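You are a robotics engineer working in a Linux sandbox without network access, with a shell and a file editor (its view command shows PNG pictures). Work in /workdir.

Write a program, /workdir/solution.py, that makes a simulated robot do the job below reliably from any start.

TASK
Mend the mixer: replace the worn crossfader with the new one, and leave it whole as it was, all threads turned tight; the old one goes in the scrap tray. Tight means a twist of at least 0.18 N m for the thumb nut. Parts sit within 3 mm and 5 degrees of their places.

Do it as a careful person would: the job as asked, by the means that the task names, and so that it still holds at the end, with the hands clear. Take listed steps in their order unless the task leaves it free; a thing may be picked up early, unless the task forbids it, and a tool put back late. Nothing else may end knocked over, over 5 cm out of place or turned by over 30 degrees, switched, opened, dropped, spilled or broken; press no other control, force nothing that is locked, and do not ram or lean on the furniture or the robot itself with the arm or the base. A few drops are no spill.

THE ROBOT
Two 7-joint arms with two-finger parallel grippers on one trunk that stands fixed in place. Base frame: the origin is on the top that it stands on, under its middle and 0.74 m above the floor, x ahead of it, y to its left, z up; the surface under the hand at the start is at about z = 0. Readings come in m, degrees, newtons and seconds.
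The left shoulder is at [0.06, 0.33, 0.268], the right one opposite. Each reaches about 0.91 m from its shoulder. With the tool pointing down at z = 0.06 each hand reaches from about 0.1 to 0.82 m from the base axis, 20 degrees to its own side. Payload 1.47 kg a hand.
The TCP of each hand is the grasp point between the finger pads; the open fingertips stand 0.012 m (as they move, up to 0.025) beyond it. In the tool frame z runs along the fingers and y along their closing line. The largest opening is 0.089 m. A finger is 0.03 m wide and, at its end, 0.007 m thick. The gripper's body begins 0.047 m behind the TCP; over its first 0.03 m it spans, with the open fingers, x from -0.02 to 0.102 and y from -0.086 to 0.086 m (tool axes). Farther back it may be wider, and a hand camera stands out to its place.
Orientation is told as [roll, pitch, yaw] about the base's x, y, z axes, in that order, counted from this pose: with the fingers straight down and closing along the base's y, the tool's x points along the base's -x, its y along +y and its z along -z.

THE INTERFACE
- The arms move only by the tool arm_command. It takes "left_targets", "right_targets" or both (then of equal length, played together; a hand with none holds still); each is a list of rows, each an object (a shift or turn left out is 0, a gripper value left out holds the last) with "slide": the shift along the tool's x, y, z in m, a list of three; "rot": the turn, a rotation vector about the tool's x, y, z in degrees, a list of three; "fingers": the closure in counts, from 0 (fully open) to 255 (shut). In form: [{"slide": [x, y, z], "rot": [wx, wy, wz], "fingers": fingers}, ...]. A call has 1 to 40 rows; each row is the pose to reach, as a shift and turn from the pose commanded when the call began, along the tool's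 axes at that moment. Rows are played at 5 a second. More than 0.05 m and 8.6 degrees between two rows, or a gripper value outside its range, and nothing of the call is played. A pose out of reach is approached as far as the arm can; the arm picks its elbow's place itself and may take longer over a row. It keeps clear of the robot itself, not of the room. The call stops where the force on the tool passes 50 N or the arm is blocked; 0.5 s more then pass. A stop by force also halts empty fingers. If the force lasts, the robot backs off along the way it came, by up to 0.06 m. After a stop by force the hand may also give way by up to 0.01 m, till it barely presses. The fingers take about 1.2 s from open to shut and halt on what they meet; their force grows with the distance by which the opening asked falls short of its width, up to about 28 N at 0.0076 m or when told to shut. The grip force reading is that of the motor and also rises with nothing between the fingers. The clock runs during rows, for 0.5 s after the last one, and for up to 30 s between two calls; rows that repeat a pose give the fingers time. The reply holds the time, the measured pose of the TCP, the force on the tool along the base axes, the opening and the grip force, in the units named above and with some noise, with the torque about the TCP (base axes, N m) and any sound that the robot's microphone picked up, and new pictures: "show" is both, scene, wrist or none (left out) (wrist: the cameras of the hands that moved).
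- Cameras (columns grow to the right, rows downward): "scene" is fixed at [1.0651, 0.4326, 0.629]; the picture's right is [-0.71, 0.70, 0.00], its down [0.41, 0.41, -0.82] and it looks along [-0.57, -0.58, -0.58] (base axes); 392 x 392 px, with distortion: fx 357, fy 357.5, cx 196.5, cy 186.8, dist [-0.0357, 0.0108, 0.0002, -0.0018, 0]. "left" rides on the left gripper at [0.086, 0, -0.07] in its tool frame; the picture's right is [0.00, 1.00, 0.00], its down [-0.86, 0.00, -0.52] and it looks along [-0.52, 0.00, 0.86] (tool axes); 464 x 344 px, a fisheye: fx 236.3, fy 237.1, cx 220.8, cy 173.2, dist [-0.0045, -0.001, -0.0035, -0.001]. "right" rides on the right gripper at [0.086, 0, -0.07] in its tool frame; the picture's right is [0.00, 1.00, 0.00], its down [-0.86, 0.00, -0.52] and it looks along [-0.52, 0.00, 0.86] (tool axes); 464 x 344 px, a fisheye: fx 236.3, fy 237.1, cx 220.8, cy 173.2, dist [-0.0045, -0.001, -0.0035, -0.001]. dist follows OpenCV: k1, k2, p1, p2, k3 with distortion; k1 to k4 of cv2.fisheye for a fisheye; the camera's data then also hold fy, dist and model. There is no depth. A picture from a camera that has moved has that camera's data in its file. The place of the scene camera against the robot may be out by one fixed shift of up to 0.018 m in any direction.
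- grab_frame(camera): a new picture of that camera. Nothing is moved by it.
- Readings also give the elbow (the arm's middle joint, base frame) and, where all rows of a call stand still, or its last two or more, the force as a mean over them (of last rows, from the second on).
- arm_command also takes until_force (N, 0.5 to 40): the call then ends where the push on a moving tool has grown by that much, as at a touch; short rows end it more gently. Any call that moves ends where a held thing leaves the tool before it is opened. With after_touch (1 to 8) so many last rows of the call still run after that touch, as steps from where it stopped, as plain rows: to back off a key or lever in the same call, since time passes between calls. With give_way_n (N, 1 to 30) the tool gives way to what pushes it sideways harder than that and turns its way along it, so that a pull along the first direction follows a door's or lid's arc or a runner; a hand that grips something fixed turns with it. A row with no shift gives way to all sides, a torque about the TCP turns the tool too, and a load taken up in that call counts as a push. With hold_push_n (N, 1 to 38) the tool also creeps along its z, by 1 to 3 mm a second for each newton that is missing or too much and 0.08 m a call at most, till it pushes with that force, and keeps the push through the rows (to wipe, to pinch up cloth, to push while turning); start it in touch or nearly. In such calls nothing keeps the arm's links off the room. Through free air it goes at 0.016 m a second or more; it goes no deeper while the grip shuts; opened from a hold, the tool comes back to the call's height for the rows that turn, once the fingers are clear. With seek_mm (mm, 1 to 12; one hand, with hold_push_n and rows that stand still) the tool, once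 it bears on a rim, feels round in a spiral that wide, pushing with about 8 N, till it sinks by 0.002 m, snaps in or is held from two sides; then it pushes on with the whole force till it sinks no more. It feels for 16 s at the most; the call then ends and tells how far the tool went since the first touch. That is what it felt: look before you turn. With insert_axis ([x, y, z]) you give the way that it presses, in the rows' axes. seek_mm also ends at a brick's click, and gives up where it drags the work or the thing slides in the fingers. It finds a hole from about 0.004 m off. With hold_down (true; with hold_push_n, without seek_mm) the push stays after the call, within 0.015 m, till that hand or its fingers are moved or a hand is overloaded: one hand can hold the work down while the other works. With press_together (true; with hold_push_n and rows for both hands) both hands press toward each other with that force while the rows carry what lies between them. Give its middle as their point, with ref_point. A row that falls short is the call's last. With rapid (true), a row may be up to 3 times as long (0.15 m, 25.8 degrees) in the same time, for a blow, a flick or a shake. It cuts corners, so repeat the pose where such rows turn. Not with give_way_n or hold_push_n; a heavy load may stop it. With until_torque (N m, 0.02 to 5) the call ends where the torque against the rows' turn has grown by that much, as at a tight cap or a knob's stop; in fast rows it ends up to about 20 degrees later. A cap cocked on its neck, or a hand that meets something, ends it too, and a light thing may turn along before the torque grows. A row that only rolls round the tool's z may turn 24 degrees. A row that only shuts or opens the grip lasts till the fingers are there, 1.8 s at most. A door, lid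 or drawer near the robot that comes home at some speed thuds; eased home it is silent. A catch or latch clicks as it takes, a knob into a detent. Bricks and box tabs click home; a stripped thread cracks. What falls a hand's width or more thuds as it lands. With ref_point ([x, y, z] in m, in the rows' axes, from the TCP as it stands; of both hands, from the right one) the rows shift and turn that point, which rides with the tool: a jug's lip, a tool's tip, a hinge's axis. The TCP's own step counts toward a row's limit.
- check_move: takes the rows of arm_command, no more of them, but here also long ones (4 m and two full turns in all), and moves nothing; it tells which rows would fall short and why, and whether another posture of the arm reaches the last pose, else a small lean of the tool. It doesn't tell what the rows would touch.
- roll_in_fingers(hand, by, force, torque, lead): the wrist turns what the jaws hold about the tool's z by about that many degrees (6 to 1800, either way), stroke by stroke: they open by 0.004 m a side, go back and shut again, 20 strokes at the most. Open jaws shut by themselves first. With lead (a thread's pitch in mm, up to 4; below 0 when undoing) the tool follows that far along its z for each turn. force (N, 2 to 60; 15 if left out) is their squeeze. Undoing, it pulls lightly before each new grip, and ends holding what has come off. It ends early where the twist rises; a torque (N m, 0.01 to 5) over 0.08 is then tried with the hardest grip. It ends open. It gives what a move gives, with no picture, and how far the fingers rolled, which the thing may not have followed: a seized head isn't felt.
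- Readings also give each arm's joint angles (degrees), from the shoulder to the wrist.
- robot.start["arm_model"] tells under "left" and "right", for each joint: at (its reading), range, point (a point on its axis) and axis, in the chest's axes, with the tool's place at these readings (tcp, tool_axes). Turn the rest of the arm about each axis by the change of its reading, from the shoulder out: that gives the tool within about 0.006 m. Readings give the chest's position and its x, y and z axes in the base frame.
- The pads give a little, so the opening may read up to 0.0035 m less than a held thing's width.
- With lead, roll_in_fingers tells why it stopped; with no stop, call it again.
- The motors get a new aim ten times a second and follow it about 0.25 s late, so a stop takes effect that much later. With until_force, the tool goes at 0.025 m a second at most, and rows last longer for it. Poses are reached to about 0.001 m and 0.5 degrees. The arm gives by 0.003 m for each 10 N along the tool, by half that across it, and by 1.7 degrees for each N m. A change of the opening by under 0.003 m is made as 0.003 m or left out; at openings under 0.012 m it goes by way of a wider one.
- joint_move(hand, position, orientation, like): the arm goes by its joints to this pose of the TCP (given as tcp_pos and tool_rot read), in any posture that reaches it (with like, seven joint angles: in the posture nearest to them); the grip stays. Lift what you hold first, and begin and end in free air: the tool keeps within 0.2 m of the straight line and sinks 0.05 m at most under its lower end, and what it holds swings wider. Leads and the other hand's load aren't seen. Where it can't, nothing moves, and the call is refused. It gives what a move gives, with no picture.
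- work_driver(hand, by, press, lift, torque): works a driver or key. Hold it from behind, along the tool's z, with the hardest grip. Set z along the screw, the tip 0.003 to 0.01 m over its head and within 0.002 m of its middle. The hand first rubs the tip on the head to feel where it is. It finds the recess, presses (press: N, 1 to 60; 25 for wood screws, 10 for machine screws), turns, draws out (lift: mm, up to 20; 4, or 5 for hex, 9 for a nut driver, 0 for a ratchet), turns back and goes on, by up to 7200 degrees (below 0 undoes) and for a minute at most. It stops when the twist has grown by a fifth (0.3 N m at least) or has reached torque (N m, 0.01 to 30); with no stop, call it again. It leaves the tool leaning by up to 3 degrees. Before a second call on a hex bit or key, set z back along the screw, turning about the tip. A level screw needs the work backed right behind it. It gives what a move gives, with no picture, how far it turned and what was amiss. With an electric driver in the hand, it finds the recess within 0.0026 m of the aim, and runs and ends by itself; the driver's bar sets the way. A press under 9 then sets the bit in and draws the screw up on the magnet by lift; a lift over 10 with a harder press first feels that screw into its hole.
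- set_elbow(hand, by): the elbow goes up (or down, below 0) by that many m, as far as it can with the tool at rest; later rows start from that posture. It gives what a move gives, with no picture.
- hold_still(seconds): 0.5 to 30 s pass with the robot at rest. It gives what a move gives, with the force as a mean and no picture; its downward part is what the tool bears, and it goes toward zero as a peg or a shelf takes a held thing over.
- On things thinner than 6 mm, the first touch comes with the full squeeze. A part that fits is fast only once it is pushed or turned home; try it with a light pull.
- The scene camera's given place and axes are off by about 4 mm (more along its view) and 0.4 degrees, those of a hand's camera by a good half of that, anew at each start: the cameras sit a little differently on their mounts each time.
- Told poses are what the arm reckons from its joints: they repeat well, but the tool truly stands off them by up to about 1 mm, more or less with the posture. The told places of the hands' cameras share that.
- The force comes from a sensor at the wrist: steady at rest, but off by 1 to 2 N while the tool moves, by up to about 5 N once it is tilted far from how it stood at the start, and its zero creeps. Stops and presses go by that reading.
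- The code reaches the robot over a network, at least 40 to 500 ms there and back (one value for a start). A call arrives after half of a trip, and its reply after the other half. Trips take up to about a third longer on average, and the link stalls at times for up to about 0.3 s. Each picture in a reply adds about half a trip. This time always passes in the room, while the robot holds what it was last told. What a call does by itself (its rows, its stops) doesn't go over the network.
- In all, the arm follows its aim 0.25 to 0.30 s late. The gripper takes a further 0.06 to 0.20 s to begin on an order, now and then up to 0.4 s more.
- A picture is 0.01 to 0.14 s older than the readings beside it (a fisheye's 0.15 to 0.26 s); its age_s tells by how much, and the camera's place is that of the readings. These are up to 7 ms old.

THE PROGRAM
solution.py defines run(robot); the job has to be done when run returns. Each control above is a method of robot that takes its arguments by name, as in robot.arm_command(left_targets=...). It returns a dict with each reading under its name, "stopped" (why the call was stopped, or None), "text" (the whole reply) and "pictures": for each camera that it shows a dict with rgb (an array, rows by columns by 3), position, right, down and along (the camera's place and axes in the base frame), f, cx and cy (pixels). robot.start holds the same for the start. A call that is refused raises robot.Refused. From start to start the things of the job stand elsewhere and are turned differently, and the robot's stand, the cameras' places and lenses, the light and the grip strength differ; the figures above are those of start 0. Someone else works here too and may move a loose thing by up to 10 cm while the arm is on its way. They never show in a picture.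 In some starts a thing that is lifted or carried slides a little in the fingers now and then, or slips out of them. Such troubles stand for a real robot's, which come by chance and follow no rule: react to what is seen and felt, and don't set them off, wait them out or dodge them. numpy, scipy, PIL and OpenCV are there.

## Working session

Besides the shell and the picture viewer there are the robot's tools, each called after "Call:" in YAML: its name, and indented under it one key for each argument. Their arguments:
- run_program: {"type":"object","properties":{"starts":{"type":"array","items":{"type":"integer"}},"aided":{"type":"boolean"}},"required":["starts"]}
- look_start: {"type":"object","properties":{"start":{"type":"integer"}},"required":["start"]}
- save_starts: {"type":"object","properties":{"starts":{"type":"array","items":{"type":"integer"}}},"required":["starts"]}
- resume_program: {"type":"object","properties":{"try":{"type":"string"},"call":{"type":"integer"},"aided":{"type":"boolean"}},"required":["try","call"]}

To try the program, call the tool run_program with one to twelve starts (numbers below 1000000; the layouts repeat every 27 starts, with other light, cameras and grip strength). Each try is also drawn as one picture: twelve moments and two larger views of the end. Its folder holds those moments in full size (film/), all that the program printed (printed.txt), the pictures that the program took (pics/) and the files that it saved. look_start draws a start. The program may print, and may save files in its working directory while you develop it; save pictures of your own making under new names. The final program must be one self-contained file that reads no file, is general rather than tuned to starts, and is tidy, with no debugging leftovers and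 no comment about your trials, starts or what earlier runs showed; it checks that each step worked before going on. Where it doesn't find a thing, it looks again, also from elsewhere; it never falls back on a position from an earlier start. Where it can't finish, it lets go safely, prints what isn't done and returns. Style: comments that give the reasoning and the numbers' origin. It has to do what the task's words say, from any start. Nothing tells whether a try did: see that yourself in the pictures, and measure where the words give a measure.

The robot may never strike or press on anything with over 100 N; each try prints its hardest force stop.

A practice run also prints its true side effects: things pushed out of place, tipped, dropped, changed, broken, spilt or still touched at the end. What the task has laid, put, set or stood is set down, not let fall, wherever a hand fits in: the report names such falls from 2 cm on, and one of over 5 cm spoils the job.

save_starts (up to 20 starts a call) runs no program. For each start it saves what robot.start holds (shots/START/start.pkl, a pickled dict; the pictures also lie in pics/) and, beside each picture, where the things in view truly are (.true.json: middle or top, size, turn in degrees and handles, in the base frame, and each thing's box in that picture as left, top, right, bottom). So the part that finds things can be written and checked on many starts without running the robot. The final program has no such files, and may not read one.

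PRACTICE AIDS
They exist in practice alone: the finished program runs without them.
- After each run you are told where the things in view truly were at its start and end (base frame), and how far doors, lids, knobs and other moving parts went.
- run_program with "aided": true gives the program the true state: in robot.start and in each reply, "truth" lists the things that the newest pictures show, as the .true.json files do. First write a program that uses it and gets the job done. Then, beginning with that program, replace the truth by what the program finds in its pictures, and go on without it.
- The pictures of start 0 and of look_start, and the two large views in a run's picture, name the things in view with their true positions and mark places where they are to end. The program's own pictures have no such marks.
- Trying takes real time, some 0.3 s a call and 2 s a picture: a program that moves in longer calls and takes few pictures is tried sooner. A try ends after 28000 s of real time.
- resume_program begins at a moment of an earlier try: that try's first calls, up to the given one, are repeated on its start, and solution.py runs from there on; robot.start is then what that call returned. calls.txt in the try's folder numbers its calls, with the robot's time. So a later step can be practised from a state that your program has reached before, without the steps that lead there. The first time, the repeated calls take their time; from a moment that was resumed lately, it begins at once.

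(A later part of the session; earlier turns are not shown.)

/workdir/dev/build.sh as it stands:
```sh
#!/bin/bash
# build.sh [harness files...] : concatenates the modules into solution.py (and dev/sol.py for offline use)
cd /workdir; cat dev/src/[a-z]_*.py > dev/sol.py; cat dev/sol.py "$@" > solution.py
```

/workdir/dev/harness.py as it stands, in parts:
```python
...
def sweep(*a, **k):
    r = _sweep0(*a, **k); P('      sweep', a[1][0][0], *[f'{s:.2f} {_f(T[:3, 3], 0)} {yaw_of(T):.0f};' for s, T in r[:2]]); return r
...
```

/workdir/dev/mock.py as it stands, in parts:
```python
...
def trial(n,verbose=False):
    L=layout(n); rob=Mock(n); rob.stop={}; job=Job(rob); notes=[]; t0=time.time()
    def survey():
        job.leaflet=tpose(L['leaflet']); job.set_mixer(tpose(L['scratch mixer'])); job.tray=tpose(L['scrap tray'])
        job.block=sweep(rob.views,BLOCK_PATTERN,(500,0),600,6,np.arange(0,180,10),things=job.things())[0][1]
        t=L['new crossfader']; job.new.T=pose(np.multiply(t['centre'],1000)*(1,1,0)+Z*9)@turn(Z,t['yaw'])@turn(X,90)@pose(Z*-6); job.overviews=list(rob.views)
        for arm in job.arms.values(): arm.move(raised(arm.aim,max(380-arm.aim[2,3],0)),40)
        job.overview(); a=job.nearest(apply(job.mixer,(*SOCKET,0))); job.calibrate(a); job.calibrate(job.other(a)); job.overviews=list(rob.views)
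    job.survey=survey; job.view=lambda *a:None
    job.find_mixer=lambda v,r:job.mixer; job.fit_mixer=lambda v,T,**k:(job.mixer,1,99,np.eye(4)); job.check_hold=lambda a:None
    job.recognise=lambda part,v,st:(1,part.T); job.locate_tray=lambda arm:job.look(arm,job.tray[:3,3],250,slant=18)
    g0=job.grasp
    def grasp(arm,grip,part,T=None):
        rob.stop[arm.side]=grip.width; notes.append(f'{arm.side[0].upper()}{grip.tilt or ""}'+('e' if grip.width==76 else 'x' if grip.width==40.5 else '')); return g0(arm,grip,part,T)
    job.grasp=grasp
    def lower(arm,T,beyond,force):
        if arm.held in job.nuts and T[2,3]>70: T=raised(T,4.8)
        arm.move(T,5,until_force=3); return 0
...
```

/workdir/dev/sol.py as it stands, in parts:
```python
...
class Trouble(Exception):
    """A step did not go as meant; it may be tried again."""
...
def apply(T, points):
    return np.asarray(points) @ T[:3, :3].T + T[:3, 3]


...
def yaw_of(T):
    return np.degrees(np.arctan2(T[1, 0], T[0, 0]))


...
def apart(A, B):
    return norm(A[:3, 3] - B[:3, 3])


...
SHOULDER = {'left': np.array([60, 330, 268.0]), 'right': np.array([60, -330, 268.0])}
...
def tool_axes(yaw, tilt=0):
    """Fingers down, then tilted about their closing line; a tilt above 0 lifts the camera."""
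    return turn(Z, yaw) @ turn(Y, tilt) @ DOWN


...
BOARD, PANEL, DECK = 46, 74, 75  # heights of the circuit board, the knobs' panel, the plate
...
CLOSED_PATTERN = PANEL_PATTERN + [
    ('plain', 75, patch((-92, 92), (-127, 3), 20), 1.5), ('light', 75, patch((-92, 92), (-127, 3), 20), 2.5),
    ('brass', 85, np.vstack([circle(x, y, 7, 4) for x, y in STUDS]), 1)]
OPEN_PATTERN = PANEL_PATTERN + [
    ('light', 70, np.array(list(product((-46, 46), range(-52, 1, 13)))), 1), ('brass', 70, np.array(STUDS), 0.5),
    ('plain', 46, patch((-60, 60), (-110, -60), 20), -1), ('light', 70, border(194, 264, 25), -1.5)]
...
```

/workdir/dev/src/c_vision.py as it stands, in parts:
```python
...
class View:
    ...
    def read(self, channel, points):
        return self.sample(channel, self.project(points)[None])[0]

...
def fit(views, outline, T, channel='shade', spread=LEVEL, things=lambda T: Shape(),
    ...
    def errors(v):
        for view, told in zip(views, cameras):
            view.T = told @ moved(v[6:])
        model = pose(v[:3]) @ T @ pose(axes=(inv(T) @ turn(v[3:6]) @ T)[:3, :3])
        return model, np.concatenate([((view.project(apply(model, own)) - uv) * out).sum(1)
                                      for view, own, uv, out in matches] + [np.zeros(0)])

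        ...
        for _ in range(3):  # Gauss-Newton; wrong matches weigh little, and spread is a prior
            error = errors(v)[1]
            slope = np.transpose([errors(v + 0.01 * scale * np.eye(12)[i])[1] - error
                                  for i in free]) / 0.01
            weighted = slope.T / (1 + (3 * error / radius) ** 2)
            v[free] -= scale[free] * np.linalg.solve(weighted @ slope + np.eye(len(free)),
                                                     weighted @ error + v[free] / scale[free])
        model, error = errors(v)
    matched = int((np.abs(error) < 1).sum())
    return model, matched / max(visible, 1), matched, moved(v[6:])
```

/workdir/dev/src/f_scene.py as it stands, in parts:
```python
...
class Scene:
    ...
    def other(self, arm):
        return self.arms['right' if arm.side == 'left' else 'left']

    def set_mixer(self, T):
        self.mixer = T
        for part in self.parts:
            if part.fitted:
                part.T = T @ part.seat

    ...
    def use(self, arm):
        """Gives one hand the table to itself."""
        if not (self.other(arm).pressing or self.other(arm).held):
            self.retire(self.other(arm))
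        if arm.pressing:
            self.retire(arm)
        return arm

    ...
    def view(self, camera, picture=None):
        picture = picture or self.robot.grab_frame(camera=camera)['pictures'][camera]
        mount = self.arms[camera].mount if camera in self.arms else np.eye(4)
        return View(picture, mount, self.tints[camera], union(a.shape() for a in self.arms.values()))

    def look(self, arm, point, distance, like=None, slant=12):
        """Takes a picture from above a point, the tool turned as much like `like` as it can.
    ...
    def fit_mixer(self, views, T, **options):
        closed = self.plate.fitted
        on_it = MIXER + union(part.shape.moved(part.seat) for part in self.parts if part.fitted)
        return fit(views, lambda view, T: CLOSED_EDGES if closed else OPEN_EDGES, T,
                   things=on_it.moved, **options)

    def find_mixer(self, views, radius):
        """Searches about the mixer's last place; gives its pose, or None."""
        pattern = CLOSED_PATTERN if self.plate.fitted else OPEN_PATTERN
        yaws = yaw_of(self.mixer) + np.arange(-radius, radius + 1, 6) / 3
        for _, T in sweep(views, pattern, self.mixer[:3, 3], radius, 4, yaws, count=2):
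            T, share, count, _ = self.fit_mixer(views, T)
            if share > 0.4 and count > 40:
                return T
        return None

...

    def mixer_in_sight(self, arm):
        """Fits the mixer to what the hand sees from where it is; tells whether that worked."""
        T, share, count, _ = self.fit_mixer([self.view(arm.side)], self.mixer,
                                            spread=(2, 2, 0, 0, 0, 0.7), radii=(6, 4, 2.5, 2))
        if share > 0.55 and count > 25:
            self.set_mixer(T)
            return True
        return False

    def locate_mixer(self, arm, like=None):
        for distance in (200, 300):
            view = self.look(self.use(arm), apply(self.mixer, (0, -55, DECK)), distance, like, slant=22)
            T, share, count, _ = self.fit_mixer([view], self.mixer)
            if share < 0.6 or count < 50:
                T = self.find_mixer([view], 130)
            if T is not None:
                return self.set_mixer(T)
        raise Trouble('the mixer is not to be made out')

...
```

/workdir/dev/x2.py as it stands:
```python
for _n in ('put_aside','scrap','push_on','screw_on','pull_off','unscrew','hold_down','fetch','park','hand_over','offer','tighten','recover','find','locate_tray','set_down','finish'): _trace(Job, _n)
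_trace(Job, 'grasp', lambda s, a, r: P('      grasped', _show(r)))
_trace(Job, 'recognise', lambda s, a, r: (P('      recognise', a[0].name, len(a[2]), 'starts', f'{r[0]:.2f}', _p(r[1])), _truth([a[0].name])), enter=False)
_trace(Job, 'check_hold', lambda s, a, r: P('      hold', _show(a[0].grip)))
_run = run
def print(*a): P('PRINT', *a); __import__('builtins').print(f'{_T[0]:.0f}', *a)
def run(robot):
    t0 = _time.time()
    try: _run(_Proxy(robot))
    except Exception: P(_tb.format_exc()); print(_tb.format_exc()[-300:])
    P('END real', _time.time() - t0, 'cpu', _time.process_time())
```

View /workdir/v/a.png

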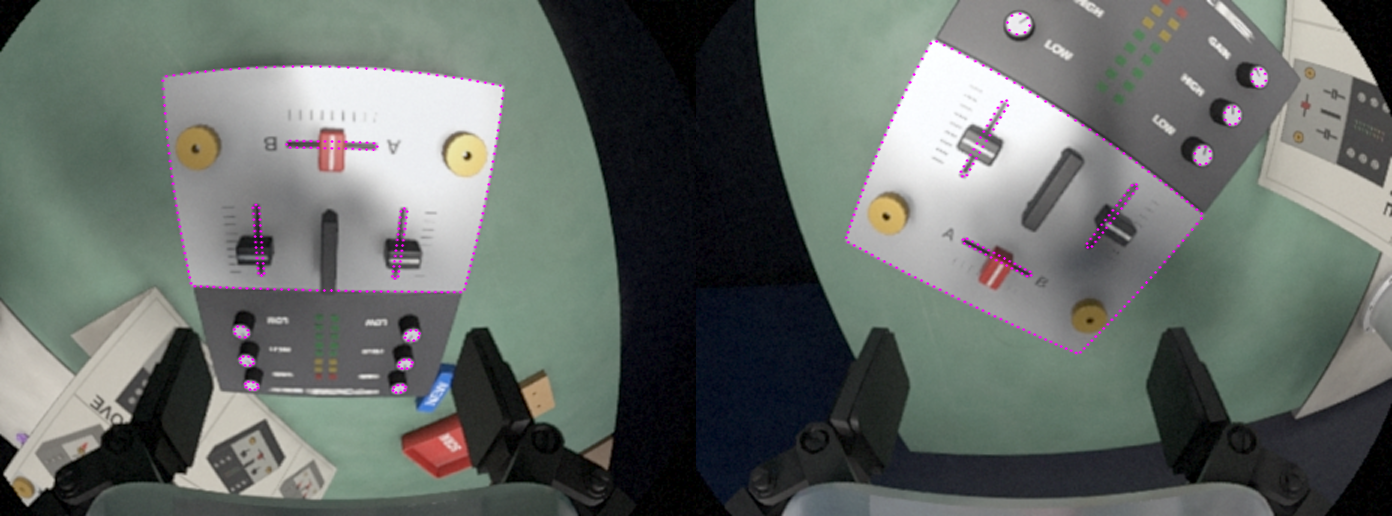

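```bash
cd /workdir; python3 - <<'E'
p='dev/src/c_vision.py'; s=open(p).read()
s=s.replace('''    matched = int((np.abs(error) < 1).sum())
''','''    for view, told in zip(views, cameras):
        view.T = told
    matched = int((np.abs(error) < 1).sum())
''')
open(p,'w').write(s)
p='dev/src/f_scene.py'; s=open(p).read()
a=s.index("    def find_mixer(self"); b=s.index("    def mixer_in_sight")
s=s[:a]+'''    def find_mixer(self, views, radius, **options):
        """Searches about the mixer's last place; gives its pose and the camera's correction."""
        pattern = CLOSED_PATTERN if self.plate.fitted else OPEN_PATTERN
        yaws = yaw_of(self.mixer) + np.arange(-radius, radius + 1, 6) / 3
        for _, T in sweep(views, pattern, self.mixer[:3, 3], radius, 4, yaws, count=2):
            T, share, count, mount = self.fit_mixer(views, T, radii=(12, 8, 6, 4, 2.5, 2, 2), **options)
            if share > 0.5 and count > 40:
                return T, mount
        return None, None

    def calibrate(self, arm):
        """Learns how the camera sits on this hand, from the mixer seen from several sides."""
        middle = apply(self.mixer, (0, -45, DECK))
        facing = 180 + np.degrees(np.arctan2(*(middle - SHOULDER[arm.side])[1::-1]))
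        views = [self.look(self.use(arm), middle, 215, tool_axes(facing + yaw), slant=22)
                 for yaw in (75, 0, -75)]
        T, mount = self.find_mixer(views, 120, mount=True)
        if T is None:
            raise Trouble('the mixer is not to be made out')
        if self.other(arm).calibrated and apart(T, self.mixer) < 6:
            # The nearer hand has had the better look; both are to agree on the mixer's place.
            T, _, _, mount = self.fit_mixer(views, self.mixer, mount=True, spread=(0.1, 0.1, 0, 0, 0, 0.1))
        arm.mount, arm.calibrated = arm.mount @ mount, True
        self.set_mixer(T)
        self.overviews += views

'''+s[b:]
s=s.replace("T = self.find_mixer([view], 130)","T, _ = self.find_mixer([view], 130)")
open(p,'w').write(s)
p='dev/mock.py'; s=open(p).read()
s=s.replace("job.find_mixer=lambda v,r:job.mixer","job.find_mixer=lambda v,r,**k:(job.mixer,np.eye(4))")
open(p,'w').write(s)
E
dev/build.sh dev/harness.py dev/x2.py
```

```text
(no output)
```

Call:
run_program:
  starts: [0]
  aided: true

```text
start 0: the program ran to its end; ended at 957 s after 367 calls; force stops 0; side effects: none; picture: runs/014_start0/film.png
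truly, at the start (base frame, m): scratch mixer middle [0.598, 0.094, 0.045], turned 144.0 degrees; fader plate middle [0.634, 0.144, 0.085], turned 144.0 degrees; new crossfader middle [0.584, -0.149, 0.009], turned -137.0 degrees; thumb nut middle [0.713, 0.124, 0.082], turned 144.0 degrees; thumb nut middle [0.59, 0.213, 0.082], turned 144.0 degrees; channel fader cap middle [0.65, 0.088, 0.086], turned 144.0 degrees; channel fader cap middle [0.576, 0.142, 0.086], turned 144.0 degrees; crossfader cap middle [0.651, 0.167, 0.086], turned 144.0 degrees; scrap top [0.55, -0.31, 0.004], turned 90.0 degrees; leaflet middle [0.294, -0.051, 0.133], turned 83.0 degrees; scrap tray middle [0.55, -0.31, 0.015], turned 90.0 degrees
truly, at the end (base frame, m): scratch mixer middle [0.594, 0.1, 0.045], turned 147.0 degrees; fader plate middle [0.628, 0.151, 0.085], turned 147.0 degrees; new crossfader middle [0.644, 0.175, 0.063], turned 147.0 degrees; thumb nut middle [0.708, 0.136, 0.082], turned -79.0 degrees; channel fader cap middle [0.59, 0.45, 0.009], turned 144.0 degrees; crossfader cap middle [0.551, 0.41, 0.009], turned 144.0 degrees; worn crossfader middle [0.543, -0.325, 0.013], turned -92.0 degrees; scrap top [0.55, -0.312, 0.004], turned 90.0 degrees
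276 Trying again: row 2 steps farther than a row can; nothing moved
397 Trying again: row 2 steps farther than a row can; nothing moved
718 Trying again: row 1 steps farther than a row can; nothing moved
754 Trying again: the nut does not drop onto its stud
762 Trying again: the thumb nut slipped from the fingers
904 Trying again: the nut does not tighten
951 Stopped: the thumb nut is not to be found. Not done: tighten a thumb nut; tighten a thumb nut; put a channel fader cap back; put a channel fader cap back; put a crossfader cap back
```

```bash
cd /workdir; d=$(ls -d runs/*_start0 | tail -1); wc -l $d/log.txt; grep -v "#[0-9]\|view " $d/log.txt | sed -n '12,130p' | cut -c1-150
```

```text
722 runs/014_start0/log.txt
  34       sweep plain 1.49 (594 92 0) 145; 0.25 (646 204 0) 157;
  34       mixer (597.4 93.2 0.0) yaw 144.3 share 0.77 n 522 (0.2 -2.7 -3.3)(0.15 -0.05 -0.03)
  34       TRUE scratch mixer (598 94 45) 144.0 0
  34 > calibrate right
  50       sweep plain 1.65 (601 93 0) 144; 0.23 (617 205 0) 172;
  50       mixer (598.7 91.7 0.0) yaw 144.3 share 0.62 n 403 (1.1 -0.1 -0.1)(-0.25 -0.09 -0.04)
  50       TRUE scratch mixer (598 94 45) 144.0 0
  50       mixer (597.6 92.9 0.0) yaw 144.1 share 0.56 n 372 (0.3 0.2 0.4)(-0.16 -0.13 0.22)
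  50       TRUE scratch mixer (598 94 45) 144.0 0
  50 > put_aside crossfader cap
  50 > pull_off crossfader cap
  62 > locate_mixer left (650.4 165.8 106.3) yaw -35.9 up (0.00 0.00 -1.00)
  66       mixer (597.6 93.4 0.0) yaw 144.3 share 0.71 n 166 
  66       TRUE scratch mixer (598 94 45) 144.0 0
  66 > hold_down right (584.2 64.7 99.7) yaw 7.6 up (-0.00 -0.34 -0.94)
  95       mixer (597.2 93.0 0.0) yaw 144.3 share 0.77 n 99 
  95       TRUE scratch mixer (598 94 45) 144.0 0
  95 > grasp left grip(w22 (0.0 0.0 19.8) z(0.00 0.00 -1.00)) crossfader cap
 100       grasped grip(w22 (-0.0 -0.0 20.5) z(0.00 0.00 -1.00))
 104 > park left
 104 > set_down left (550.0 410.0 8.5) yaw -125.6 up (0.00 0.00 1.00)
 114 > put_aside channel fader cap
 114 > pull_off channel fader cap
 122 > locate_mixer left (649.7 87.3 106.1) yaw -35.7 up (0.00 0.00 -1.00)
 125       mixer (597.5 93.4 0.0) yaw 144.4 share 0.70 n 162 
 125       TRUE scratch mixer (598 94 45) 144.0 0
 125 > hold_down right (551.3 49.5 98.3) yaw 86.8 up (0.00 0.57 -0.82)
 145       mixer (597.2 93.4 0.0) yaw 144.3 share 0.77 n 122 
 145       TRUE scratch mixer (598 94 45) 144.0 0
 145 > grasp left grip(w14 (0.0 0.0 19.6) z(0.00 0.00 -1.00)) channel fader cap
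 150       grasped grip(w14 (0.2 0.0 19.5) z(0.00 0.00 -1.00))
 154 > park left
 154 > set_down left (590.0 450.0 8.5) yaw 144.4 up (0.00 0.00 1.00)
 166 > put_aside channel fader cap
 166 > pull_off channel fader cap
 175 > locate_mixer left (575.0 141.4 106.1) yaw -35.7 up (0.00 0.00 -1.00)
 179       mixer (597.2 93.6 0.0) yaw 144.5 share 0.72 n 169 
 179       TRUE scratch mixer (598 94 45) 144.0 0
 179 > hold_down right (562.0 35.0 98.3) yaw -13.1 up (-0.00 -0.57 -0.82)
 195       mixer (597.2 93.6 0.0) yaw 144.3 share 0.64 n 127 
 195       TRUE scratch mixer (598 94 45) 144.0 0
 195 > grasp left grip(w14 (0.0 0.0 19.6) z(0.00 0.00 -1.00)) channel fader cap
 202       grasped grip(w14 (-0.2 0.0 19.5) z(0.00 0.00 -1.00))
 205 > park left
 205 > set_down left (540.0 500.0 8.5) yaw 144.4 up (0.00 0.00 1.00)
 218 > put_aside thumb nut
 218 > unscrew thumb nut
 225 > locate_mixer left (712.6 124.0 103.2) yaw -155.7 up (0.00 0.00 -1.00)
 230       mixer (598.0 93.5 0.0) yaw 144.5 share 0.59 n 135 
 230       TRUE scratch mixer (598 94 45) 144.0 0
 230       sweep plain 0.48 (597 90 0) 143; 0.11 (633 202 0) 101;
 230       mixer (598.0 93.5 0.0) yaw 144.5 share 0.61 n 138 
 230       TRUE scratch mixer (598 94 45) 144.0 0
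 230 > grasp left grip(w25 (0.0 0.0 20.7) z(0.00 0.00 -1.00)) thumb nut (713.4 124.2 82.5) yaw 24.5 up (0.00 0.00 1.00)
 238       grasped grip(w25 (0.3 0.0 21.5) z(0.00 0.00 -1.00))
 276 REFUSED arm_command row 2 steps farther than a row can; nothing moved
 276 ! unscrew Refused row 2 steps farther than a row can; nothing moved
 276 ! put_aside Refused row 2 steps farther than a row can; nothing moved
 276 PRINT Trying again: row 2 steps farther than a row can; nothing moved
 276 > recover
 279 > put_aside thumb nut
 279 > unscrew thumb nut
 279 > locate_mixer left (713.4 124.2 103.2) yaw -155.5 up (0.00 0.00 -1.00)
 287       mixer (597.8 92.9 0.0) yaw 144.4 share 0.69 n 159 
 287       TRUE scratch mixer (598 94 45) 144.0 0
 287 > grasp left grip(w25 (0.0 0.0 20.7) z(0.00 0.00 -1.00)) thumb nut (713.2 123.6 82.5) yaw 24.4 up (0.00 0.00 1.00)
 294       grasped grip(w25 (0.1 0.0 21.2) z(0.00 0.00 -1.00))
 334 > park left
 334 > set_down left (510.0 -110.0 7.5) yaw -110.5 up (0.00 0.00 1.00)
 344 > put_aside thumb nut
 344 > unscrew thumb nut
 344 > locate_mixer left (589.5 212.0 103.2) yaw -145.6 up (0.00 0.00 -1.00)
 351       mixer (598.2 93.1 0.0) yaw 144.5 share 0.67 n 151 
 351       TRUE scratch mixer (598 94 45) 144.0 0
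 351 > grasp left grip(w25 (0.0 0.0 20.7) z(0.00 0.00 -1.00)) thumb nut (589.8 212.2 82.5) yaw 34.5 up (0.00 0.00 1.00)
 360       grasped grip(w25 (0.5 0.0 20.5) z(0.00 0.00 -1.00))
 397 REFUSED arm_command row 2 steps farther than a row can; nothing moved
 397 ! unscrew Refused row 2 steps farther than a row can; nothing moved
 397 ! put_aside Refused row 2 steps farther than a row can; nothing moved
 397 PRINT Trying again: row 2 steps farther than a row can; nothing moved
 397 > recover
 401 > put_aside thumb nut
 401 > unscrew thumb nut
 401 > locate_mixer left (589.8 212.2 103.2) yaw -145.5 up (0.00 0.00 -1.00)
 409       mixer (597.7 93.6 0.0) yaw 144.5 share 0.71 n 162 
 409       TRUE scratch mixer (598 94 45) 144.0 0
 409 > grasp left grip(w25 (0.0 0.0 20.7) z(0.00 0.00 -1.00)) thumb nut (589.3 212.6 82.5) yaw 34.5 up (0.00 0.00 1.00)
 417       grasped grip(w25 (-0.1 0.0 20.8) z(0.00 0.00 -1.00))
 458 > park left
 458 > set_down left (620.0 500.0 7.5) yaw -55.5 up (0.00 0.00 1.00)
 470 > put_aside fader plate
 470 > pull_off fader plate
 470 > locate_mixer left (619.8 124.5 108.0) yaw 54.5 up (0.00 0.00 -1.00)
 474       mixer (597.5 93.2 0.0) yaw 144.4 share 0.87 n 175 
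 474       TRUE scratch mixer (598 94 45) 144.0 0
 480       mixer (597.5 93.3 0.0) yaw 144.4 share 0.89 n 171 
 480       TRUE scratch mixer (598 94 45) 144.0 0
 480 > grasp left grip(w10 (0.0 24.0 34.5) z(0.00 0.00 -1.00)) fader plate
 485       grasped grip(w10 (-0.0 23.9 33.8) z(0.00 0.00 -1.00))
 489 > park left
 489 > set_down left (690.0 340.0 1.5) yaw 144.3 up (0.00 0.00 1.00)
 499 > scrap worn crossfader
 499 > pull_off worn crossfader
 499 > locate_mixer left (650.0 166.5 76.7) yaw -35.6 up (0.00 0.00 -1.00)
 503       mixer (596.6 93.0 0.0) yaw 144.6 share 0.71 n 147 
 503       TRUE scratch mixer (598 94 45) 144.0 0
 503 > hold_down right (583.2 64.2 99.7) yaw 7.6 up (-0.00 -0.34 -0.94)
 522       mixer (596.7 92.7 0.0) yaw 144.5 share 0.63 n 85 
 522       TRUE scratch mixer (598 94 45) 144.0 0
 522 > grasp left grip(w18 (0.0 0.0 19.7) z(0.00 0.00 -1.00)) worn crossfader
 528       grasped grip(w18 (-0.3 0.0 20.6) z(0.00 0.00 -1.00))
 540 > hand_over left function
 555 > grasp right grip(w76 (0.0 13.2 0.0) z(0.00 -1.00 -0.00)) worn crossfader
 562       grasped grip(w76 (0.0 14.2 -0.3) z(0.00 -1.00 -0.00))
 572 > locate_tray right
 575       sweep red 0.74 (549 -324 0) 88;
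 575 > set_down right (549.0 -324.0 13.0) yaw -92.0 up (0.00 1.00 0.00) 45
 586 > push_on new crossfader
 586 > fetch new crossfader function
```

```bash
cd /workdir; d=runs/014_start0; tail -1 $d/log.txt; awk '$1>=95 && $1<=104 || $1>=236 && $1<=276 || $1>=294 && $1<=334 || $1>=528&&$1<=540' $d/log.txt | grep -v "view\|TRUE" | cut -c1-175
```

```text
 957 END real 1078.5594527721405 cpu 42.802672461
  95     #37 l 1r (649.7 166.3 140.1) (0 -0 144) F(-0.4 0.1 0.0) Tz 0.00 w35.5 j7 -11   
  95     #38 picture left
  95       mixer (597.2 93.0 0.0) yaw 144.3 share 0.77 n 99 
  95 > grasp left grip(w22 (0.0 0.0 19.8) z(0.00 0.00 -1.00)) crossfader cap
  96     #39 l 1r (649.7 166.2 140.1) (0 -0 144) F(-0.1 0.1 0.2) Tz 0.01 w35.5 j7 -11   
  98     #40 l 7r (649.5 166.1 106.1) (0 -0 144) F(-0.1 0.0 0.3) Tz 0.00 w35.5 j7 -11 {'until_force': 6}  
 100     #41 l 1r (650.0 166.7 107.0) (0 0 144) F(1.8 1.9 1.0) Tz 0.02 w22.0 j7 -10   
 100       grasped grip(w22 (-0.0 -0.0 20.5) z(0.00 0.00 -1.00))
 102     #42 l 8r (655.4 166.6 130.9) (2 -3 144) F(-0.3 -0.1 0.0) Tz -0.01 w22.0 j7 -12 {'give_way_n': 2}  [('heard', 'pop')]
 104     #43 l 2r (649.5 166.8 148.4) (0 0 144) F(-0.1 0.3 -0.3) Tz 0.01 w22.0 j7 -12   
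 104 > park left
 104 > set_down left (550.0 410.0 8.5) yaw -125.6 up (0.00 0.00 1.00)
 237     #101 l 7r (713.5 125.0 104.0) (0 0 24) F(0.3 0.3 0.3) Tz 0.01 w39.3 j7 -128 {'until_force': 6}  
 238     #102 l 1r (713.5 124.6 104.0) (-0 0 24) F(1.3 -1.4 0.1) Tz 0.00 w25.5 j7 -128   
 238       grasped grip(w25 (0.3 0.0 21.5) z(0.00 0.00 -1.00))
 242     #103 l 12r (713.3 124.0 104.5) (-0 0 -65) F(-3.4 -1.1 0.2) Tz -0.01 w25.5 j7 125   
 247     #104 l 14r (713.6 124.5 104.3) (-0 -0 25) F(-0.2 0.2 0.3) Tz 0.01 w25.5 j7 -128   
 250     #105 l 12r (713.3 124.0 104.8) (-0 -0 -65) F(-3.5 -1.1 0.4) Tz -0.02 w25.5 j7 125   
 255     #106 l 14r (713.7 124.5 105.1) (-0 -0 25) F(1.0 0.2 0.5) Tz -0.01 w25.5 j7 -128   
 258     #107 l 12r (713.2 124.0 105.9) (0 -0 -65) F(-0.6 -2.5 0.2) Tz -0.02 w25.5 j7 125   
 263     #108 l 14r (713.4 124.5 105.5) (-0 -0 24) F(0.1 0.5 0.4) Tz -0.02 w25.5 j7 -128   
 266     #109 l 12r (713.2 124.0 106.1) (0 -0 -65) F(-0.3 -2.6 0.2) Tz -0.03 w25.5 j7 125   
 271     #110 l 14r (713.4 124.5 105.8) (-0 0 24) F(0.2 -0.1 0.2) Tz -0.01 w25.5 j7 -128   
 274     #111 l 12r (713.2 124.1 106.4) (-0 -0 -65) F(-3.4 -1.4 -0.2) Tz -0.01 w25.5 j7 125   
 276     #112 l 2r (713.2 124.1 106.4) (-0 -0 -65) F(0.8 -1.4 -4.4) Tz 0.04 w25.5 j7 125   
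 276 REFUSED arm_command row 2 steps farther than a row can; nothing moved
 276 ! unscrew Refused row 2 steps farther than a row can; nothing moved
 276 ! put_aside Refused row 2 steps farther than a row can; nothing moved
 276 PRINT Trying again: row 2 steps farther than a row can; nothing moved
 276 > recover
 294     #121 l 1r (713.0 124.1 103.7) (0 -0 25) F(-0.4 0.8 0.7) Tz 0.00 w25.5 j7 -129   
 294       grasped grip(w25 (0.1 0.0 21.2) z(0.00 0.00 -1.00))
 298     #122 l 12r (713.2 124.4 104.4) (-0 0 -66) F(-0.3 0.2 0.5) Tz 0.00 w25.5 j7 124   
 303     #123 l 14r (713.2 124.2 104.5) (-0 -0 25) F(-0.4 1.0 0.1) Tz -0.02 w25.5 j7 -129   
 306     #124 l 12r (713.1 124.3 105.1) (-0 -0 -66) F(-0.1 0.1 0.2) Tz -0.01 w25.5 j7 123   
 311     #125 l 14r (713.0 124.2 105.4) (0 0 25) F(-0.5 0.8 -0.2) Tz -0.02 w25.5 j7 -130   
 314     #126 l 12r (713.1 124.3 105.6) (0 0 -65) F(-0.5 0.3 0.3) Tz -0.02 w25.5 j7 124   
 319     #127 l 14r (712.9 124.0 105.8) (0 -0 25) F(-1.1 1.4 0.7) Tz -0.02 w25.5 j7 -129   
 322     #128 l 12r (712.9 124.2 105.8) (0 -0 -65) F(-0.1 0.0 0.3) Tz 0.00 w25.5 j7 123   
 327     #129 l 14r (713.3 123.9 105.5) (-0 -0 24) F(0.0 0.0 0.0) Tz 0.01 w25.5 j7 -129   
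 330     #130 l 12r (713.3 123.9 106.5) (0 -0 -66) F(0.2 -0.1 0.0) Tz 0.01 w25.5 j7 123   
 331     #131 l 2r (713.1 124.0 109.4) (0 -0 -66) F(0.1 0.0 -0.5) Tz -0.01 w25.5 j7 123   
 333     #132 l 4r (712.6 124.1 121.0) (0 -0 -66) F(-0.1 0.2 -0.4) Tz 0.00 w25.5 j7 123 {'until_force': 6}  
 334     #133 l 2r (713.0 123.7 139.2) (0 -0 -66) F(-0.2 -0.3 -0.3) Tz 0.00 w25.5 j7 124   
 334 > park left
 334 > set_down left (510.0 -110.0 7.5) yaw -110.5 up (0.00 0.00 1.00)
 528     #212 l 1r (650.0 166.9 77.6) (0 0 144) F(1.9 1.9 -0.1) Tz -0.01 w18.0 j7 -16   
 528       grasped grip(w18 (-0.3 0.0 20.6) z(0.00 0.00 -1.00))
 530     #213 l 9r (654.0 166.5 101.0) (3 -3 144) F(0.0 0.1 -0.4) Tz 0.01 w18.0 j7 -18 {'give_way_n': 2}  [('heard', 'pop')]
 531     #214 l 2r (650.1 167.4 119.6) (0 0 144) F(0.0 0.1 -0.3) Tz 0.02 w18.0 j7 -17   
 534     #215 r 5r (582.6 64.2 123.8) (-20 0 -172) F(-0.3 -0.7 0.4) Tz -0.04 w0.0 j7 23   
 540     #216 r 23r (339.0 -499.4 376.9) (-0 0 180) F(-0.1 -0.8 -0.3) Tz -0.02 w0.0 j7 -28   
 540 > hand_over left function
```

```bash
cd /workdir; d=runs/014_start0; awk '$1>=586 && $1<=800' $d/log.txt | grep -v "view \|TRUE scr\|picture" | cut -c1-215
```

```text
 586     #234 r 3r (548.5 -324.9 57.7) (0 0 178) F(0.0 -0.3 0.0) Tz -0.01 w88.7 j7 5   
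 586 > push_on new crossfader
 586 > fetch new crossfader function
 586 > find new crossfader right (594.0 -156.0 22.2) yaw 135.0 up (0.00 -0.00 -1.00)
 592     #235 r 20r (620.6 -184.0 113.1) (-0 0 -45) F(-0.3 -0.7 -0.2) Tz -0.02 w88.7 j7 -110   
 592       recognise new crossfader 0 starts 0.00 None
 592       TRUE new crossfader (584 -149 9) -137.0 90
 592       sweep blue 0.88 (590 -158 0) 40; 0.41 (562 -174 0) 40;
 592       sweep blue 0.50 (568 -150 75) 40; 0.30 (594 -122 75) 48;
 592       sweep blue 0.71 (576 -152 46) 48; 0.28 (604 -132 46) 32;
 592       recognise new crossfader 12 starts 1.19 (588.5 -156.0 9.0) yaw -137.5 up (-0.00 1.00 0.00)
 592       TRUE new crossfader (584 -149 9) -137.0 90
 592 > grasp right grip(w76 (0.0 13.2 0.0) z(0.00 -1.00 -0.00)) new crossfader
 598     #237 r 25r (587.7 -156.5 56.3) (-0 -0 133) F(-0.3 -0.6 -0.3) Tz -0.01 w88.7 j7 64   
 601     #238 r 7r (588.0 -156.2 22.2) (-0 -0 133) F(-0.4 -0.5 0.2) Tz -0.02 w88.7 j7 64 {'until_force': 6}  
 603     #239 r 1r (588.0 -156.2 22.6) (-0 -0 133) F(-0.3 -0.7 0.3) Tz -0.02 w76.0 j7 64   
 603       grasped grip(w76 (-0.0 13.6 0.2) z(0.00 -1.00 -0.00))
 604     #240 r 3r (587.5 -156.1 47.7) (-0 -0 133) F(-0.3 -0.6 -0.4) Tz -0.03 w76.0 j7 64   
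 604 > hand_over right function
 608     #241 r 13r (456.7 -221.6 98.1) (-0 -58 75) F(-2.4 -1.8 1.6) Tz -0.25 w76.0 j7 32   
 609     #242 r 1r (456.5 -221.3 98.0) (-0 -58 75) F(-2.4 -1.8 1.7) Tz -0.26 w76.0 j7 32   
 610     #243 r 1r (457.4 -220.8 96.9) (1 -58 74) F(-2.2 -2.2 1.7) Tz -0.23 w76.0 j7 33   
 616     #244 l 24r (473.4 -164.1 168.0) (32 0 165) F(-0.1 0.2 0.2) Tz 0.03 w32.0 j7 12   
 616 > grasp left grip(w18 (0.0 0.0 19.7) z(0.00 0.00 -1.00)) new crossfader
 618     #245 l 3r (469.5 -181.8 136.1) (32 -0 165) F(0.0 0.4 0.0) Tz 0.04 w32.0 j7 12   
 620     #246 l 7r (464.9 -199.1 107.2) (32 -0 165) F(-0.3 0.1 -0.2) Tz 0.05 w32.0 j7 12 {'until_force': 6}  
 622     #247 l 1r (464.9 -199.4 107.5) (32 -0 165) F(-0.4 -0.9 0.4) Tz 0.29 w18.0 j7 12   
 622       grasped grip(w18 (-1.6 0.0 21.2) z(0.00 0.00 -1.00))
 623     #248 r 1r (457.2 -220.8 96.7) (1 -58 74) F(-2.5 -2.0 2.1) Tz -0.27 w88.7 j7 32   
 625     #249 r 4r (441.1 -278.7 134.0) (1 -58 74) F(-2.9 -1.9 2.1) Tz -0.31 w88.7 j7 37   
 626     #250 l 1r (464.8 -199.4 107.4) (32 -0 165) F(-0.2 -0.1 0.2) Tz 0.04 w18.0 j7 12   
 631     #251 r 22r (340.8 -500.0 379.4) (0 -0 -180) F(-0.5 -0.2 -0.2) Tz -0.02 w88.7 j7 -24   
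 631 > offer left function
 636     #252 l 21r (651.6 165.1 110.2) (-0 0 145) F(0.0 0.2 -0.6) Tz 0.01 w18.0 j7 -16   
 636       mixer (596.3 93.7 0.0) yaw 144.7 share 0.72 n 104 
 636 > check_hold left
 636       hold grip(w18 (-1.6 0.0 21.2) z(0.00 0.00 -1.00))
 638     #255 l 1r (651.7 166.4 100.7) (-0 0 145) F(-0.1 -0.1 -0.3) Tz 0.02 w18.0 j7 -16   
 639     #256 l 1r (650.1 166.1 99.5) (-0 0 145) F(-0.3 0.2 -0.5) Tz 0.01 w18.0 j7 -16   
 641     #257 l 8r (651.2 166.4 84.0) (-0 0 145) F(3.2 0.1 -1.8) Tz -0.06 w18.0 j7 -16 {'until_force': 3.5} row 6: TOUCH; the commanded pose now lies on the row's line, as far along as the tool got 
 649     #258 l 5r (652.1 166.2 76.9) (1 -1 145) F(0.7 0.0 0.8) Tz -0.10 w18.0 j7 -16 {'hold_push_n': 30, 'insert_axis': '', 'seek_mm': 4} row 5: it sank and bears again, or is held from two sides; the commanded pos
 650     #259 l 1r (652.0 166.3 76.7) (1 -1 145) F(-0.1 -0.1 0.0) Tz 0.01 w32.0 j7 -16   
 652     #260 l 3r (652.4 165.7 106.8) (1 -1 145) F(-0.1 -0.2 0.3) Tz 0.00 w32.0 j7 -17   
 652 > push_on fader plate
 652 > locate_mixer left
 653     #261 l 4r (621.4 145.3 190.7) (1 -1 145) F(0.2 0.1 0.1) Tz 0.04 w32.0 j7 -14   
 653       mixer (596.0 93.2 0.0) yaw 144.7 share 0.73 n 154 
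 653 > fetch fader plate function
 653 > find fader plate left (675.9 321.0 36.0) yaw 54.3 up (0.00 0.00 -1.00)
 658     #263 l 13r (682.4 332.3 147.2) (-0 -0 -126) F(-0.2 0.2 -0.1) Tz 0.02 w32.0 j7 51   
 658       recognise fader plate 1 starts 0.78 (690.6 340.4 1.5) yaw 144.4 up (0.00 0.00 1.00)
 658       TRUE fader plate (690 341 13) 144.0 0
 658       sweep plain 0.88 (690 346 0) 144; -9.00 (630 280 0) 136;
 658       sweep plain 0.44 (680 324 75) 56; 0.34 (732 400 75) 56;
 658       sweep plain 0.52 (704 360 46) 144; 0.29 (688 282 46) 96;
 658       recognise fader plate 2 starts 0.77 (690.6 340.4 1.5) yaw 144.4 up (0.00 0.00 1.00)
 658       TRUE fader plate (690 341 13) 144.0 0
 658 > grasp left grip(w10 (0.0 24.0 34.5) z(0.00 0.00 -1.00)) fader plate
 660     #265 l 1r (682.9 332.4 148.3) (0 -0 -126) F(0.2 -0.1 -0.1) Tz 0.01 w24.0 j7 51   
 662     #266 l 4r (675.7 320.9 69.4) (-0 -0 -126) F(-0.2 -0.2 -0.2) Tz 0.02 w24.0 j7 52   
 664     #267 l 7r (676.1 320.8 35.0) (-0 -0 -126) F(-0.1 0.1 0.2) Tz 0.02 w24.0 j7 51 {'until_force': 6}  
 666     #268 l 1r (676.1 320.9 35.1) (0 -0 -126) F(-0.6 -0.1 0.0) Tz 0.07 w10.0 j7 51   
 666       grasped grip(w10 (0.0 24.3 33.6) z(0.00 0.00 -1.00))
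 667     #269 l 3r (675.5 320.8 60.2) (-0 -0 -126) F(0.1 -0.5 -2.2) Tz 0.02 w10.0 j7 52   
 667 > offer left function
 670     #270 l 12r (618.1 124.3 135.3) (-0 0 -125) F(-0.3 0.4 -2.0) Tz 0.01 w10.0 j7 73   
 670 > check_hold left
 670       hold grip(w10 (-0.2 23.4 33.5) z(0.00 0.00 -1.00))
 672     #272 l 1r (619.0 124.1 126.7) (-0 0 -125) F(0.1 -0.3 -1.4) Tz 0.01 w10.0 j7 73   
 673     #273 l 1r (618.8 124.6 126.9) (-0 -0 -125) F(0.3 -0.1 -1.6) Tz 0.02 w10.0 j7 73   
 675     #274 l 8r (618.9 125.0 107.2) (-0 -0 -125) F(-0.2 -0.2 -1.0) Tz 0.01 w10.0 j7 73 {'until_force': 5} row 8: TOUCH; the commanded pose now lies on the row's line, as far along as the tool got 
 677     #275 l 1r (618.1 125.2 106.6) (-0 -1 -125) F(0.1 0.0 -0.1) Tz 0.02 w24.5 j7 73   
 678     #276 l 3r (618.2 125.2 137.1) (-0 -0 -125) F(0.1 0.1 -0.3) Tz 0.01 w24.5 j7 73   
 678 > screw_on thumb nut
 678 > fetch thumb nut function
 678 > find thumb nut left (511.0 -110.2 28.2) yaw -50.5 up (0.00 0.00 -1.00)
 682     #277 l 16r (476.7 -69.4 84.9) (0 -0 130) F(0.0 0.1 0.2) Tz 0.01 w24.5 j7 0   
 682       recognise thumb nut 1 starts 0.71 (510.4 -109.0 7.5) yaw -121.8 up (0.00 0.00 1.00)
 682       TRUE thumb nut (511 -110 8) -80.0 0
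 682       TRUE thumb nut (621 500 8) -40.0 0
 682       sweep brass 1.00 (503 -110 0) 0; 0.90 (517 -112 0) 0;
 682       sweep brass 0.99 (521 -124 75) 0; 0.25 (465 -78 75) 0;
 682       recognise thumb nut 16 starts 0.71 (510.5 -108.7 7.5) yaw 16.2 up (0.00 0.00 1.00)
 682       TRUE thumb nut (511 -110 8) -80.0 0
 682       TRUE thumb nut (621 500 8) -40.0 0
 682 > grasp left grip(w25 (0.0 0.0 20.7) z(0.00 0.00 -1.00)) thumb nut
 685     #279 l 4r (510.2 -108.7 62.7) (0 -0 136) F(-0.3 0.1 -0.3) Tz 0.02 w24.5 j7 7   
 686     #280 l 1r (510.2 -108.7 62.9) (0 -0 136) F(-0.3 0.1 0.0) Tz 0.01 w38.5 j7 7   
 689     #281 l 7r (509.9 -109.1 29.1) (0 -0 136) F(-0.1 0.0 -0.1) Tz 0.02 w38.5 j7 8 {'until_force': 6}  
 690     #282 l 1r (509.6 -109.2 29.0) (0 -0 136) F(0.2 0.1 0.0) Tz 0.01 w25.5 j7 8   
 690       grasped grip(w25 (-0.1 0.3 21.5) z(0.00 0.00 -1.00))
 692     #283 l 3r (510.5 -109.2 54.3) (0 -0 136) F(0.0 0.0 -0.4) Tz 0.00 w25.5 j7 7   
 692 > offer left function
 698     #284 l 27r (710.5 124.2 125.6) (-0 -0 -65) F(-0.2 0.3 -0.6) Tz 0.02 w25.5 j7 126   
 698       mixer (597.6 93.5 0.0) yaw 144.7 share 0.71 n 111 
 700     #286 l 1r (712.8 124.2 116.9) (-0 -0 -65) F(0.0 0.1 -0.2) Tz 0.02 w25.5 j7 126   
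 701     #287 l 6r (712.9 124.7 108.3) (-0 -0 -65) F(0.5 0.0 0.3) Tz 0.02 w25.3 j7 126 {'until_force': 3.5} row 4: TOUCH; the commanded pose now lies on the row's line, as far along as the tool got 
 718     #288 l 5r (712.6 126.3 107.5) (-2 -1 -63) F(-13.5 -1.5 7.6) Tz 0.05 w25.3 j7 128 {'hold_push_n': 5, 'insert_axis': '', 'seek_mm': 4}  [('the left tool went since the first touch', [-0.0004, 0.0017, -0.0007]
 718 > tighten left grip(w25 (-0.1 0.3 21.5) z(0.00 0.00 -1.00)) thumb nut (712.5 126.6 82.5) yaw 144.7 up (0.00 0.00 1.00) 120 390 3.50
 718 REFUSED arm_command row 1 steps farther than a row can; nothing moved
 718 ! tighten Refused row 1 steps farther than a row can; nothing moved
 718 ! screw_on Refused row 1 steps farther than a row can; nothing moved
 718 PRINT Trying again: row 1 steps farther than a row can; nothing moved
 718 > recover
 720     #290 l 1r (712.6 126.3 107.4) (-2 -1 -63) F(0.0 -0.1 -0.2) Tz 0.02 w39.3 j7 128   
 722     #291 l 3r (717.2 131.1 134.4) (-1 -0 -63) F(0.0 0.0 -0.1) Tz 0.00 w39.3 j7 128   
 722 > screw_on thumb nut
 722 > fetch thumb nut function
 722 > find thumb nut left (712.5 126.6 103.2) yaw -5.3 up (0.00 0.00 -1.00)
 726     #292 l 17r (659.0 130.8 158.6) (0 0 175) F(-0.1 0.0 0.0) Tz 0.01 w39.3 j7 15   
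 726       recognise thumb nut 0 starts 0.00 None
 726       TRUE thumb nut (712 126 87) 76.0 0
 726       TRUE thumb nut (621 500 8) -40.0 0
 726       sweep brass 0.22 (746 153 0) 0; 0.17 (744 139 0) 0;
 726       sweep brass 1.00 (702 127 75) 0; 0.99 (716 129 75) 0;
 726       recognise thumb nut 16 starts 0.75 (709.9 126.2 82.5) yaw 13.1 up (0.00 0.00 1.00)
 726       TRUE thumb nut (712 126 87) 76.0 0
 726       TRUE thumb nut (621 500 8) -40.0 0
 726 > grasp left grip(w25 (0.0 0.0 20.7) z(0.00 0.00 -1.00)) thumb nut
 729     #294 l 4r (709.8 125.7 135.9) (0 0 163) F(-0.1 0.1 -0.2) Tz 0.01 w39.3 j7 3   
 730     #295 l 1r (709.9 125.7 136.4) (0 0 163) F(-0.1 -0.4 0.1) Tz 0.02 w39.3 j7 3   
 731     #296 l 1r (709.8 125.7 137.6) (0 0 163) F(0.0 -0.1 0.3) Tz 0.01 w39.3 j7 3   
 733     #297 l 7r (710.0 126.5 103.4) (0 0 163) F(0.2 0.1 0.1) Tz 0.01 w39.3 j7 3 {'until_force': 6}  
 735     #298 l 1r (710.2 126.7 104.0) (-0 0 163) F(0.4 0.5 0.6) Tz 0.01 w25.3 j7 3   
 735       grasped grip(w25 (0.1 -0.1 21.5) z(0.00 0.00 -1.00))
 736     #299 l 3r (709.7 126.7 128.7) (-0 0 163) F(-0.3 -0.1 -0.6) Tz 0.02 w25.3 j7 3   
 736 > offer left function
 741     #300 l 18r (712.8 124.5 126.0) (0 0 -65) F(0.1 0.2 -0.3) Tz 0.01 w25.3 j7 126   
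 741       mixer (596.4 95.3 0.0) yaw 145.6 share 0.68 n 106 
 742     #302 l 1r (710.9 128.2 117.6) (0 0 -64) F(-0.4 -0.2 -0.5) Tz 0.02 w25.3 j7 127   
 744     #303 l 6r (711.2 128.0 104.0) (0 0 -64) F(0.1 -0.1 0.3) Tz 0.02 w25.3 j7 127 {'until_force': 3.5} row 6: TOUCH; the commanded pose now lies on the row's line, as far along as the tool got 
 754     #304 l 5r (710.0 130.5 103.7) (-0 0 -65) F(0.1 0.0 0.2) Tz 0.02 w25.3 j7 126 {'hold_push_n': 5, 'insert_axis': '', 'seek_mm': 4} row 5: it sank and bears again, or is held from two sides; the commanded pose
 754 ! screw_on Trouble the nut does not drop onto its stud
 754 PRINT Trying again: the nut does not drop onto its stud
 754 > recover
 757     #305 l 4r (709.5 130.0 132.7) (-0 0 -65) F(0.1 0.2 -0.4) Tz 0.01 w25.3 j7 126   
 757 > screw_on thumb nut
 757 > park left
 757 > set_down left (510.0 -110.0 7.5) yaw 99.8 up (0.00 0.00 1.00)
 762     #306 l 16r (510.4 -110.8 53.5) (0 -0 -110) F(-0.1 -0.2 0.2) Tz 0.01 w24.8 j7 112   
 762     #307 l 13r (510.2 -110.3 51.9) (0 0 -110) F(-0.1 0.1 0.1) Tz 0.01 w0.0 j7 112 {'until_force': 3.5} row 1: the held thing left the tool; the commanded pose is now the measured one 
 762 ! set_down Slipped the thumb nut slipped from the fingers
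 762 ! park Slipped the thumb nut slipped from the fingers
 762 ! screw_on Slipped the thumb nut slipped from the fingers
 762 PRINT Trying again: the thumb nut slipped from the fingers
 762 > recover
 764     #308 l 1r (510.2 -110.4 51.9) (0 0 -110) F(0.0 0.1 0.1) Tz 0.01 w38.7 j7 112   
 765     #309 l 3r (510.0 -110.2 81.8) (0 0 -110) F(-0.3 -0.1 -0.1) Tz 0.01 w38.7 j7 112   
 765 > screw_on thumb nut
 765 > fetch thumb nut function
 765 > find thumb nut left (510.1 -110.4 28.2) yaw -50.1 up (0.00 0.00 -1.00)
 770     #310 l 17r (475.4 -69.2 83.8) (-0 0 130) F(0.1 -0.2 -0.1) Tz 0.00 w38.7 j7 1   
 770       recognise thumb nut 0 starts 0.00 None
 770       TRUE thumb nut (503 -104 8) 128.0 0
 770       TRUE thumb nut (621 500 8) -40.0 0
 770       sweep brass 1.00 (494 -104 0) 0; 1.00 (508 -102 0) 0;
 770       sweep brass 1.00 (516 -120 75) 0; 0.25 (458 -84 75) 0;
 770       recognise thumb nut 16 starts 0.61 (501.5 -103.5 7.5) yaw 6.7 up (0.00 0.00 1.00)
 770       TRUE thumb nut (503 -104 8) 128.0 0
 770       TRUE thumb nut (621 500 8) -40.0 0
 773     #312 l 8r (534.6 -139.0 244.4) (-0 -0 130) F(0.1 0.3 0.5) Tz 0.00 w38.7 j7 -0   
 773       sweep brass 1.00 (496 -104 0) 0; 0.93 (510 -106 0) 0;
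 773       sweep brass 1.00 (522 -130 75) 0; 0.25 (426 -104 75) 0;
 779     #314 l 20r (340.2 499.5 380.1) (0 0 180) F(-0.2 0.0 -0.1) Tz 0.01 w38.7 j7 -20   
 784     #315 r 19r (457.7 -67.5 84.7) (0 0 135) F(-0.3 -0.9 -0.5) Tz -0.02 w88.7 j7 87   
 784       recognise thumb nut 0 starts 0.00 None
 784       TRUE thumb nut (503 -104 8) 128.0 0
 784       TRUE thumb nut (621 500 8) -40.0 0
 784       sweep brass 1.00 (496 -104 0) 0; 0.64 (510 -110 0) 0;
 784       sweep brass 0.88 (510 -116 75) 0; 0.17 (520 -152 75) 0;
 784       recognise thumb nut 16 starts 0.89 (503.0 -105.8 7.5) yaw 21.9 up (0.00 0.00 1.00)
 784       TRUE thumb nut (503 -104 8) 128.0 0
 784       TRUE thumb nut (621 500 8) -40.0 0
 790     #317 r 19r (341.5 -499.1 380.2) (0 -1 180) F(-0.3 -0.5 -0.4) Tz -0.03 w88.7 j7 -24   
 790 > grasp left grip(w25 (0.0 0.0 20.7) z(0.00 0.00 -1.00)) thumb nut
 796     #318 l 24r (503.4 -106.5 62.5) (0 0 142) F(-0.1 0.1 -0.1) Tz 0.01 w38.7 j7 15   
 799     #319 l 7r (503.1 -105.7 28.9) (0 0 142) F(-0.2 0.1 0.1) Tz 0.01 w38.7 j7 16 {'until_force': 6}  
 800     #320 l 1r (503.1 -105.5 28.9) (0 0 142) F(0.3 0.3 0.2) Tz 0.01 w24.8 j7 16   
 800       grasped grip(w25 (-0.1 0.1 21.4) z(0.00 0.00 -1.00))
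```

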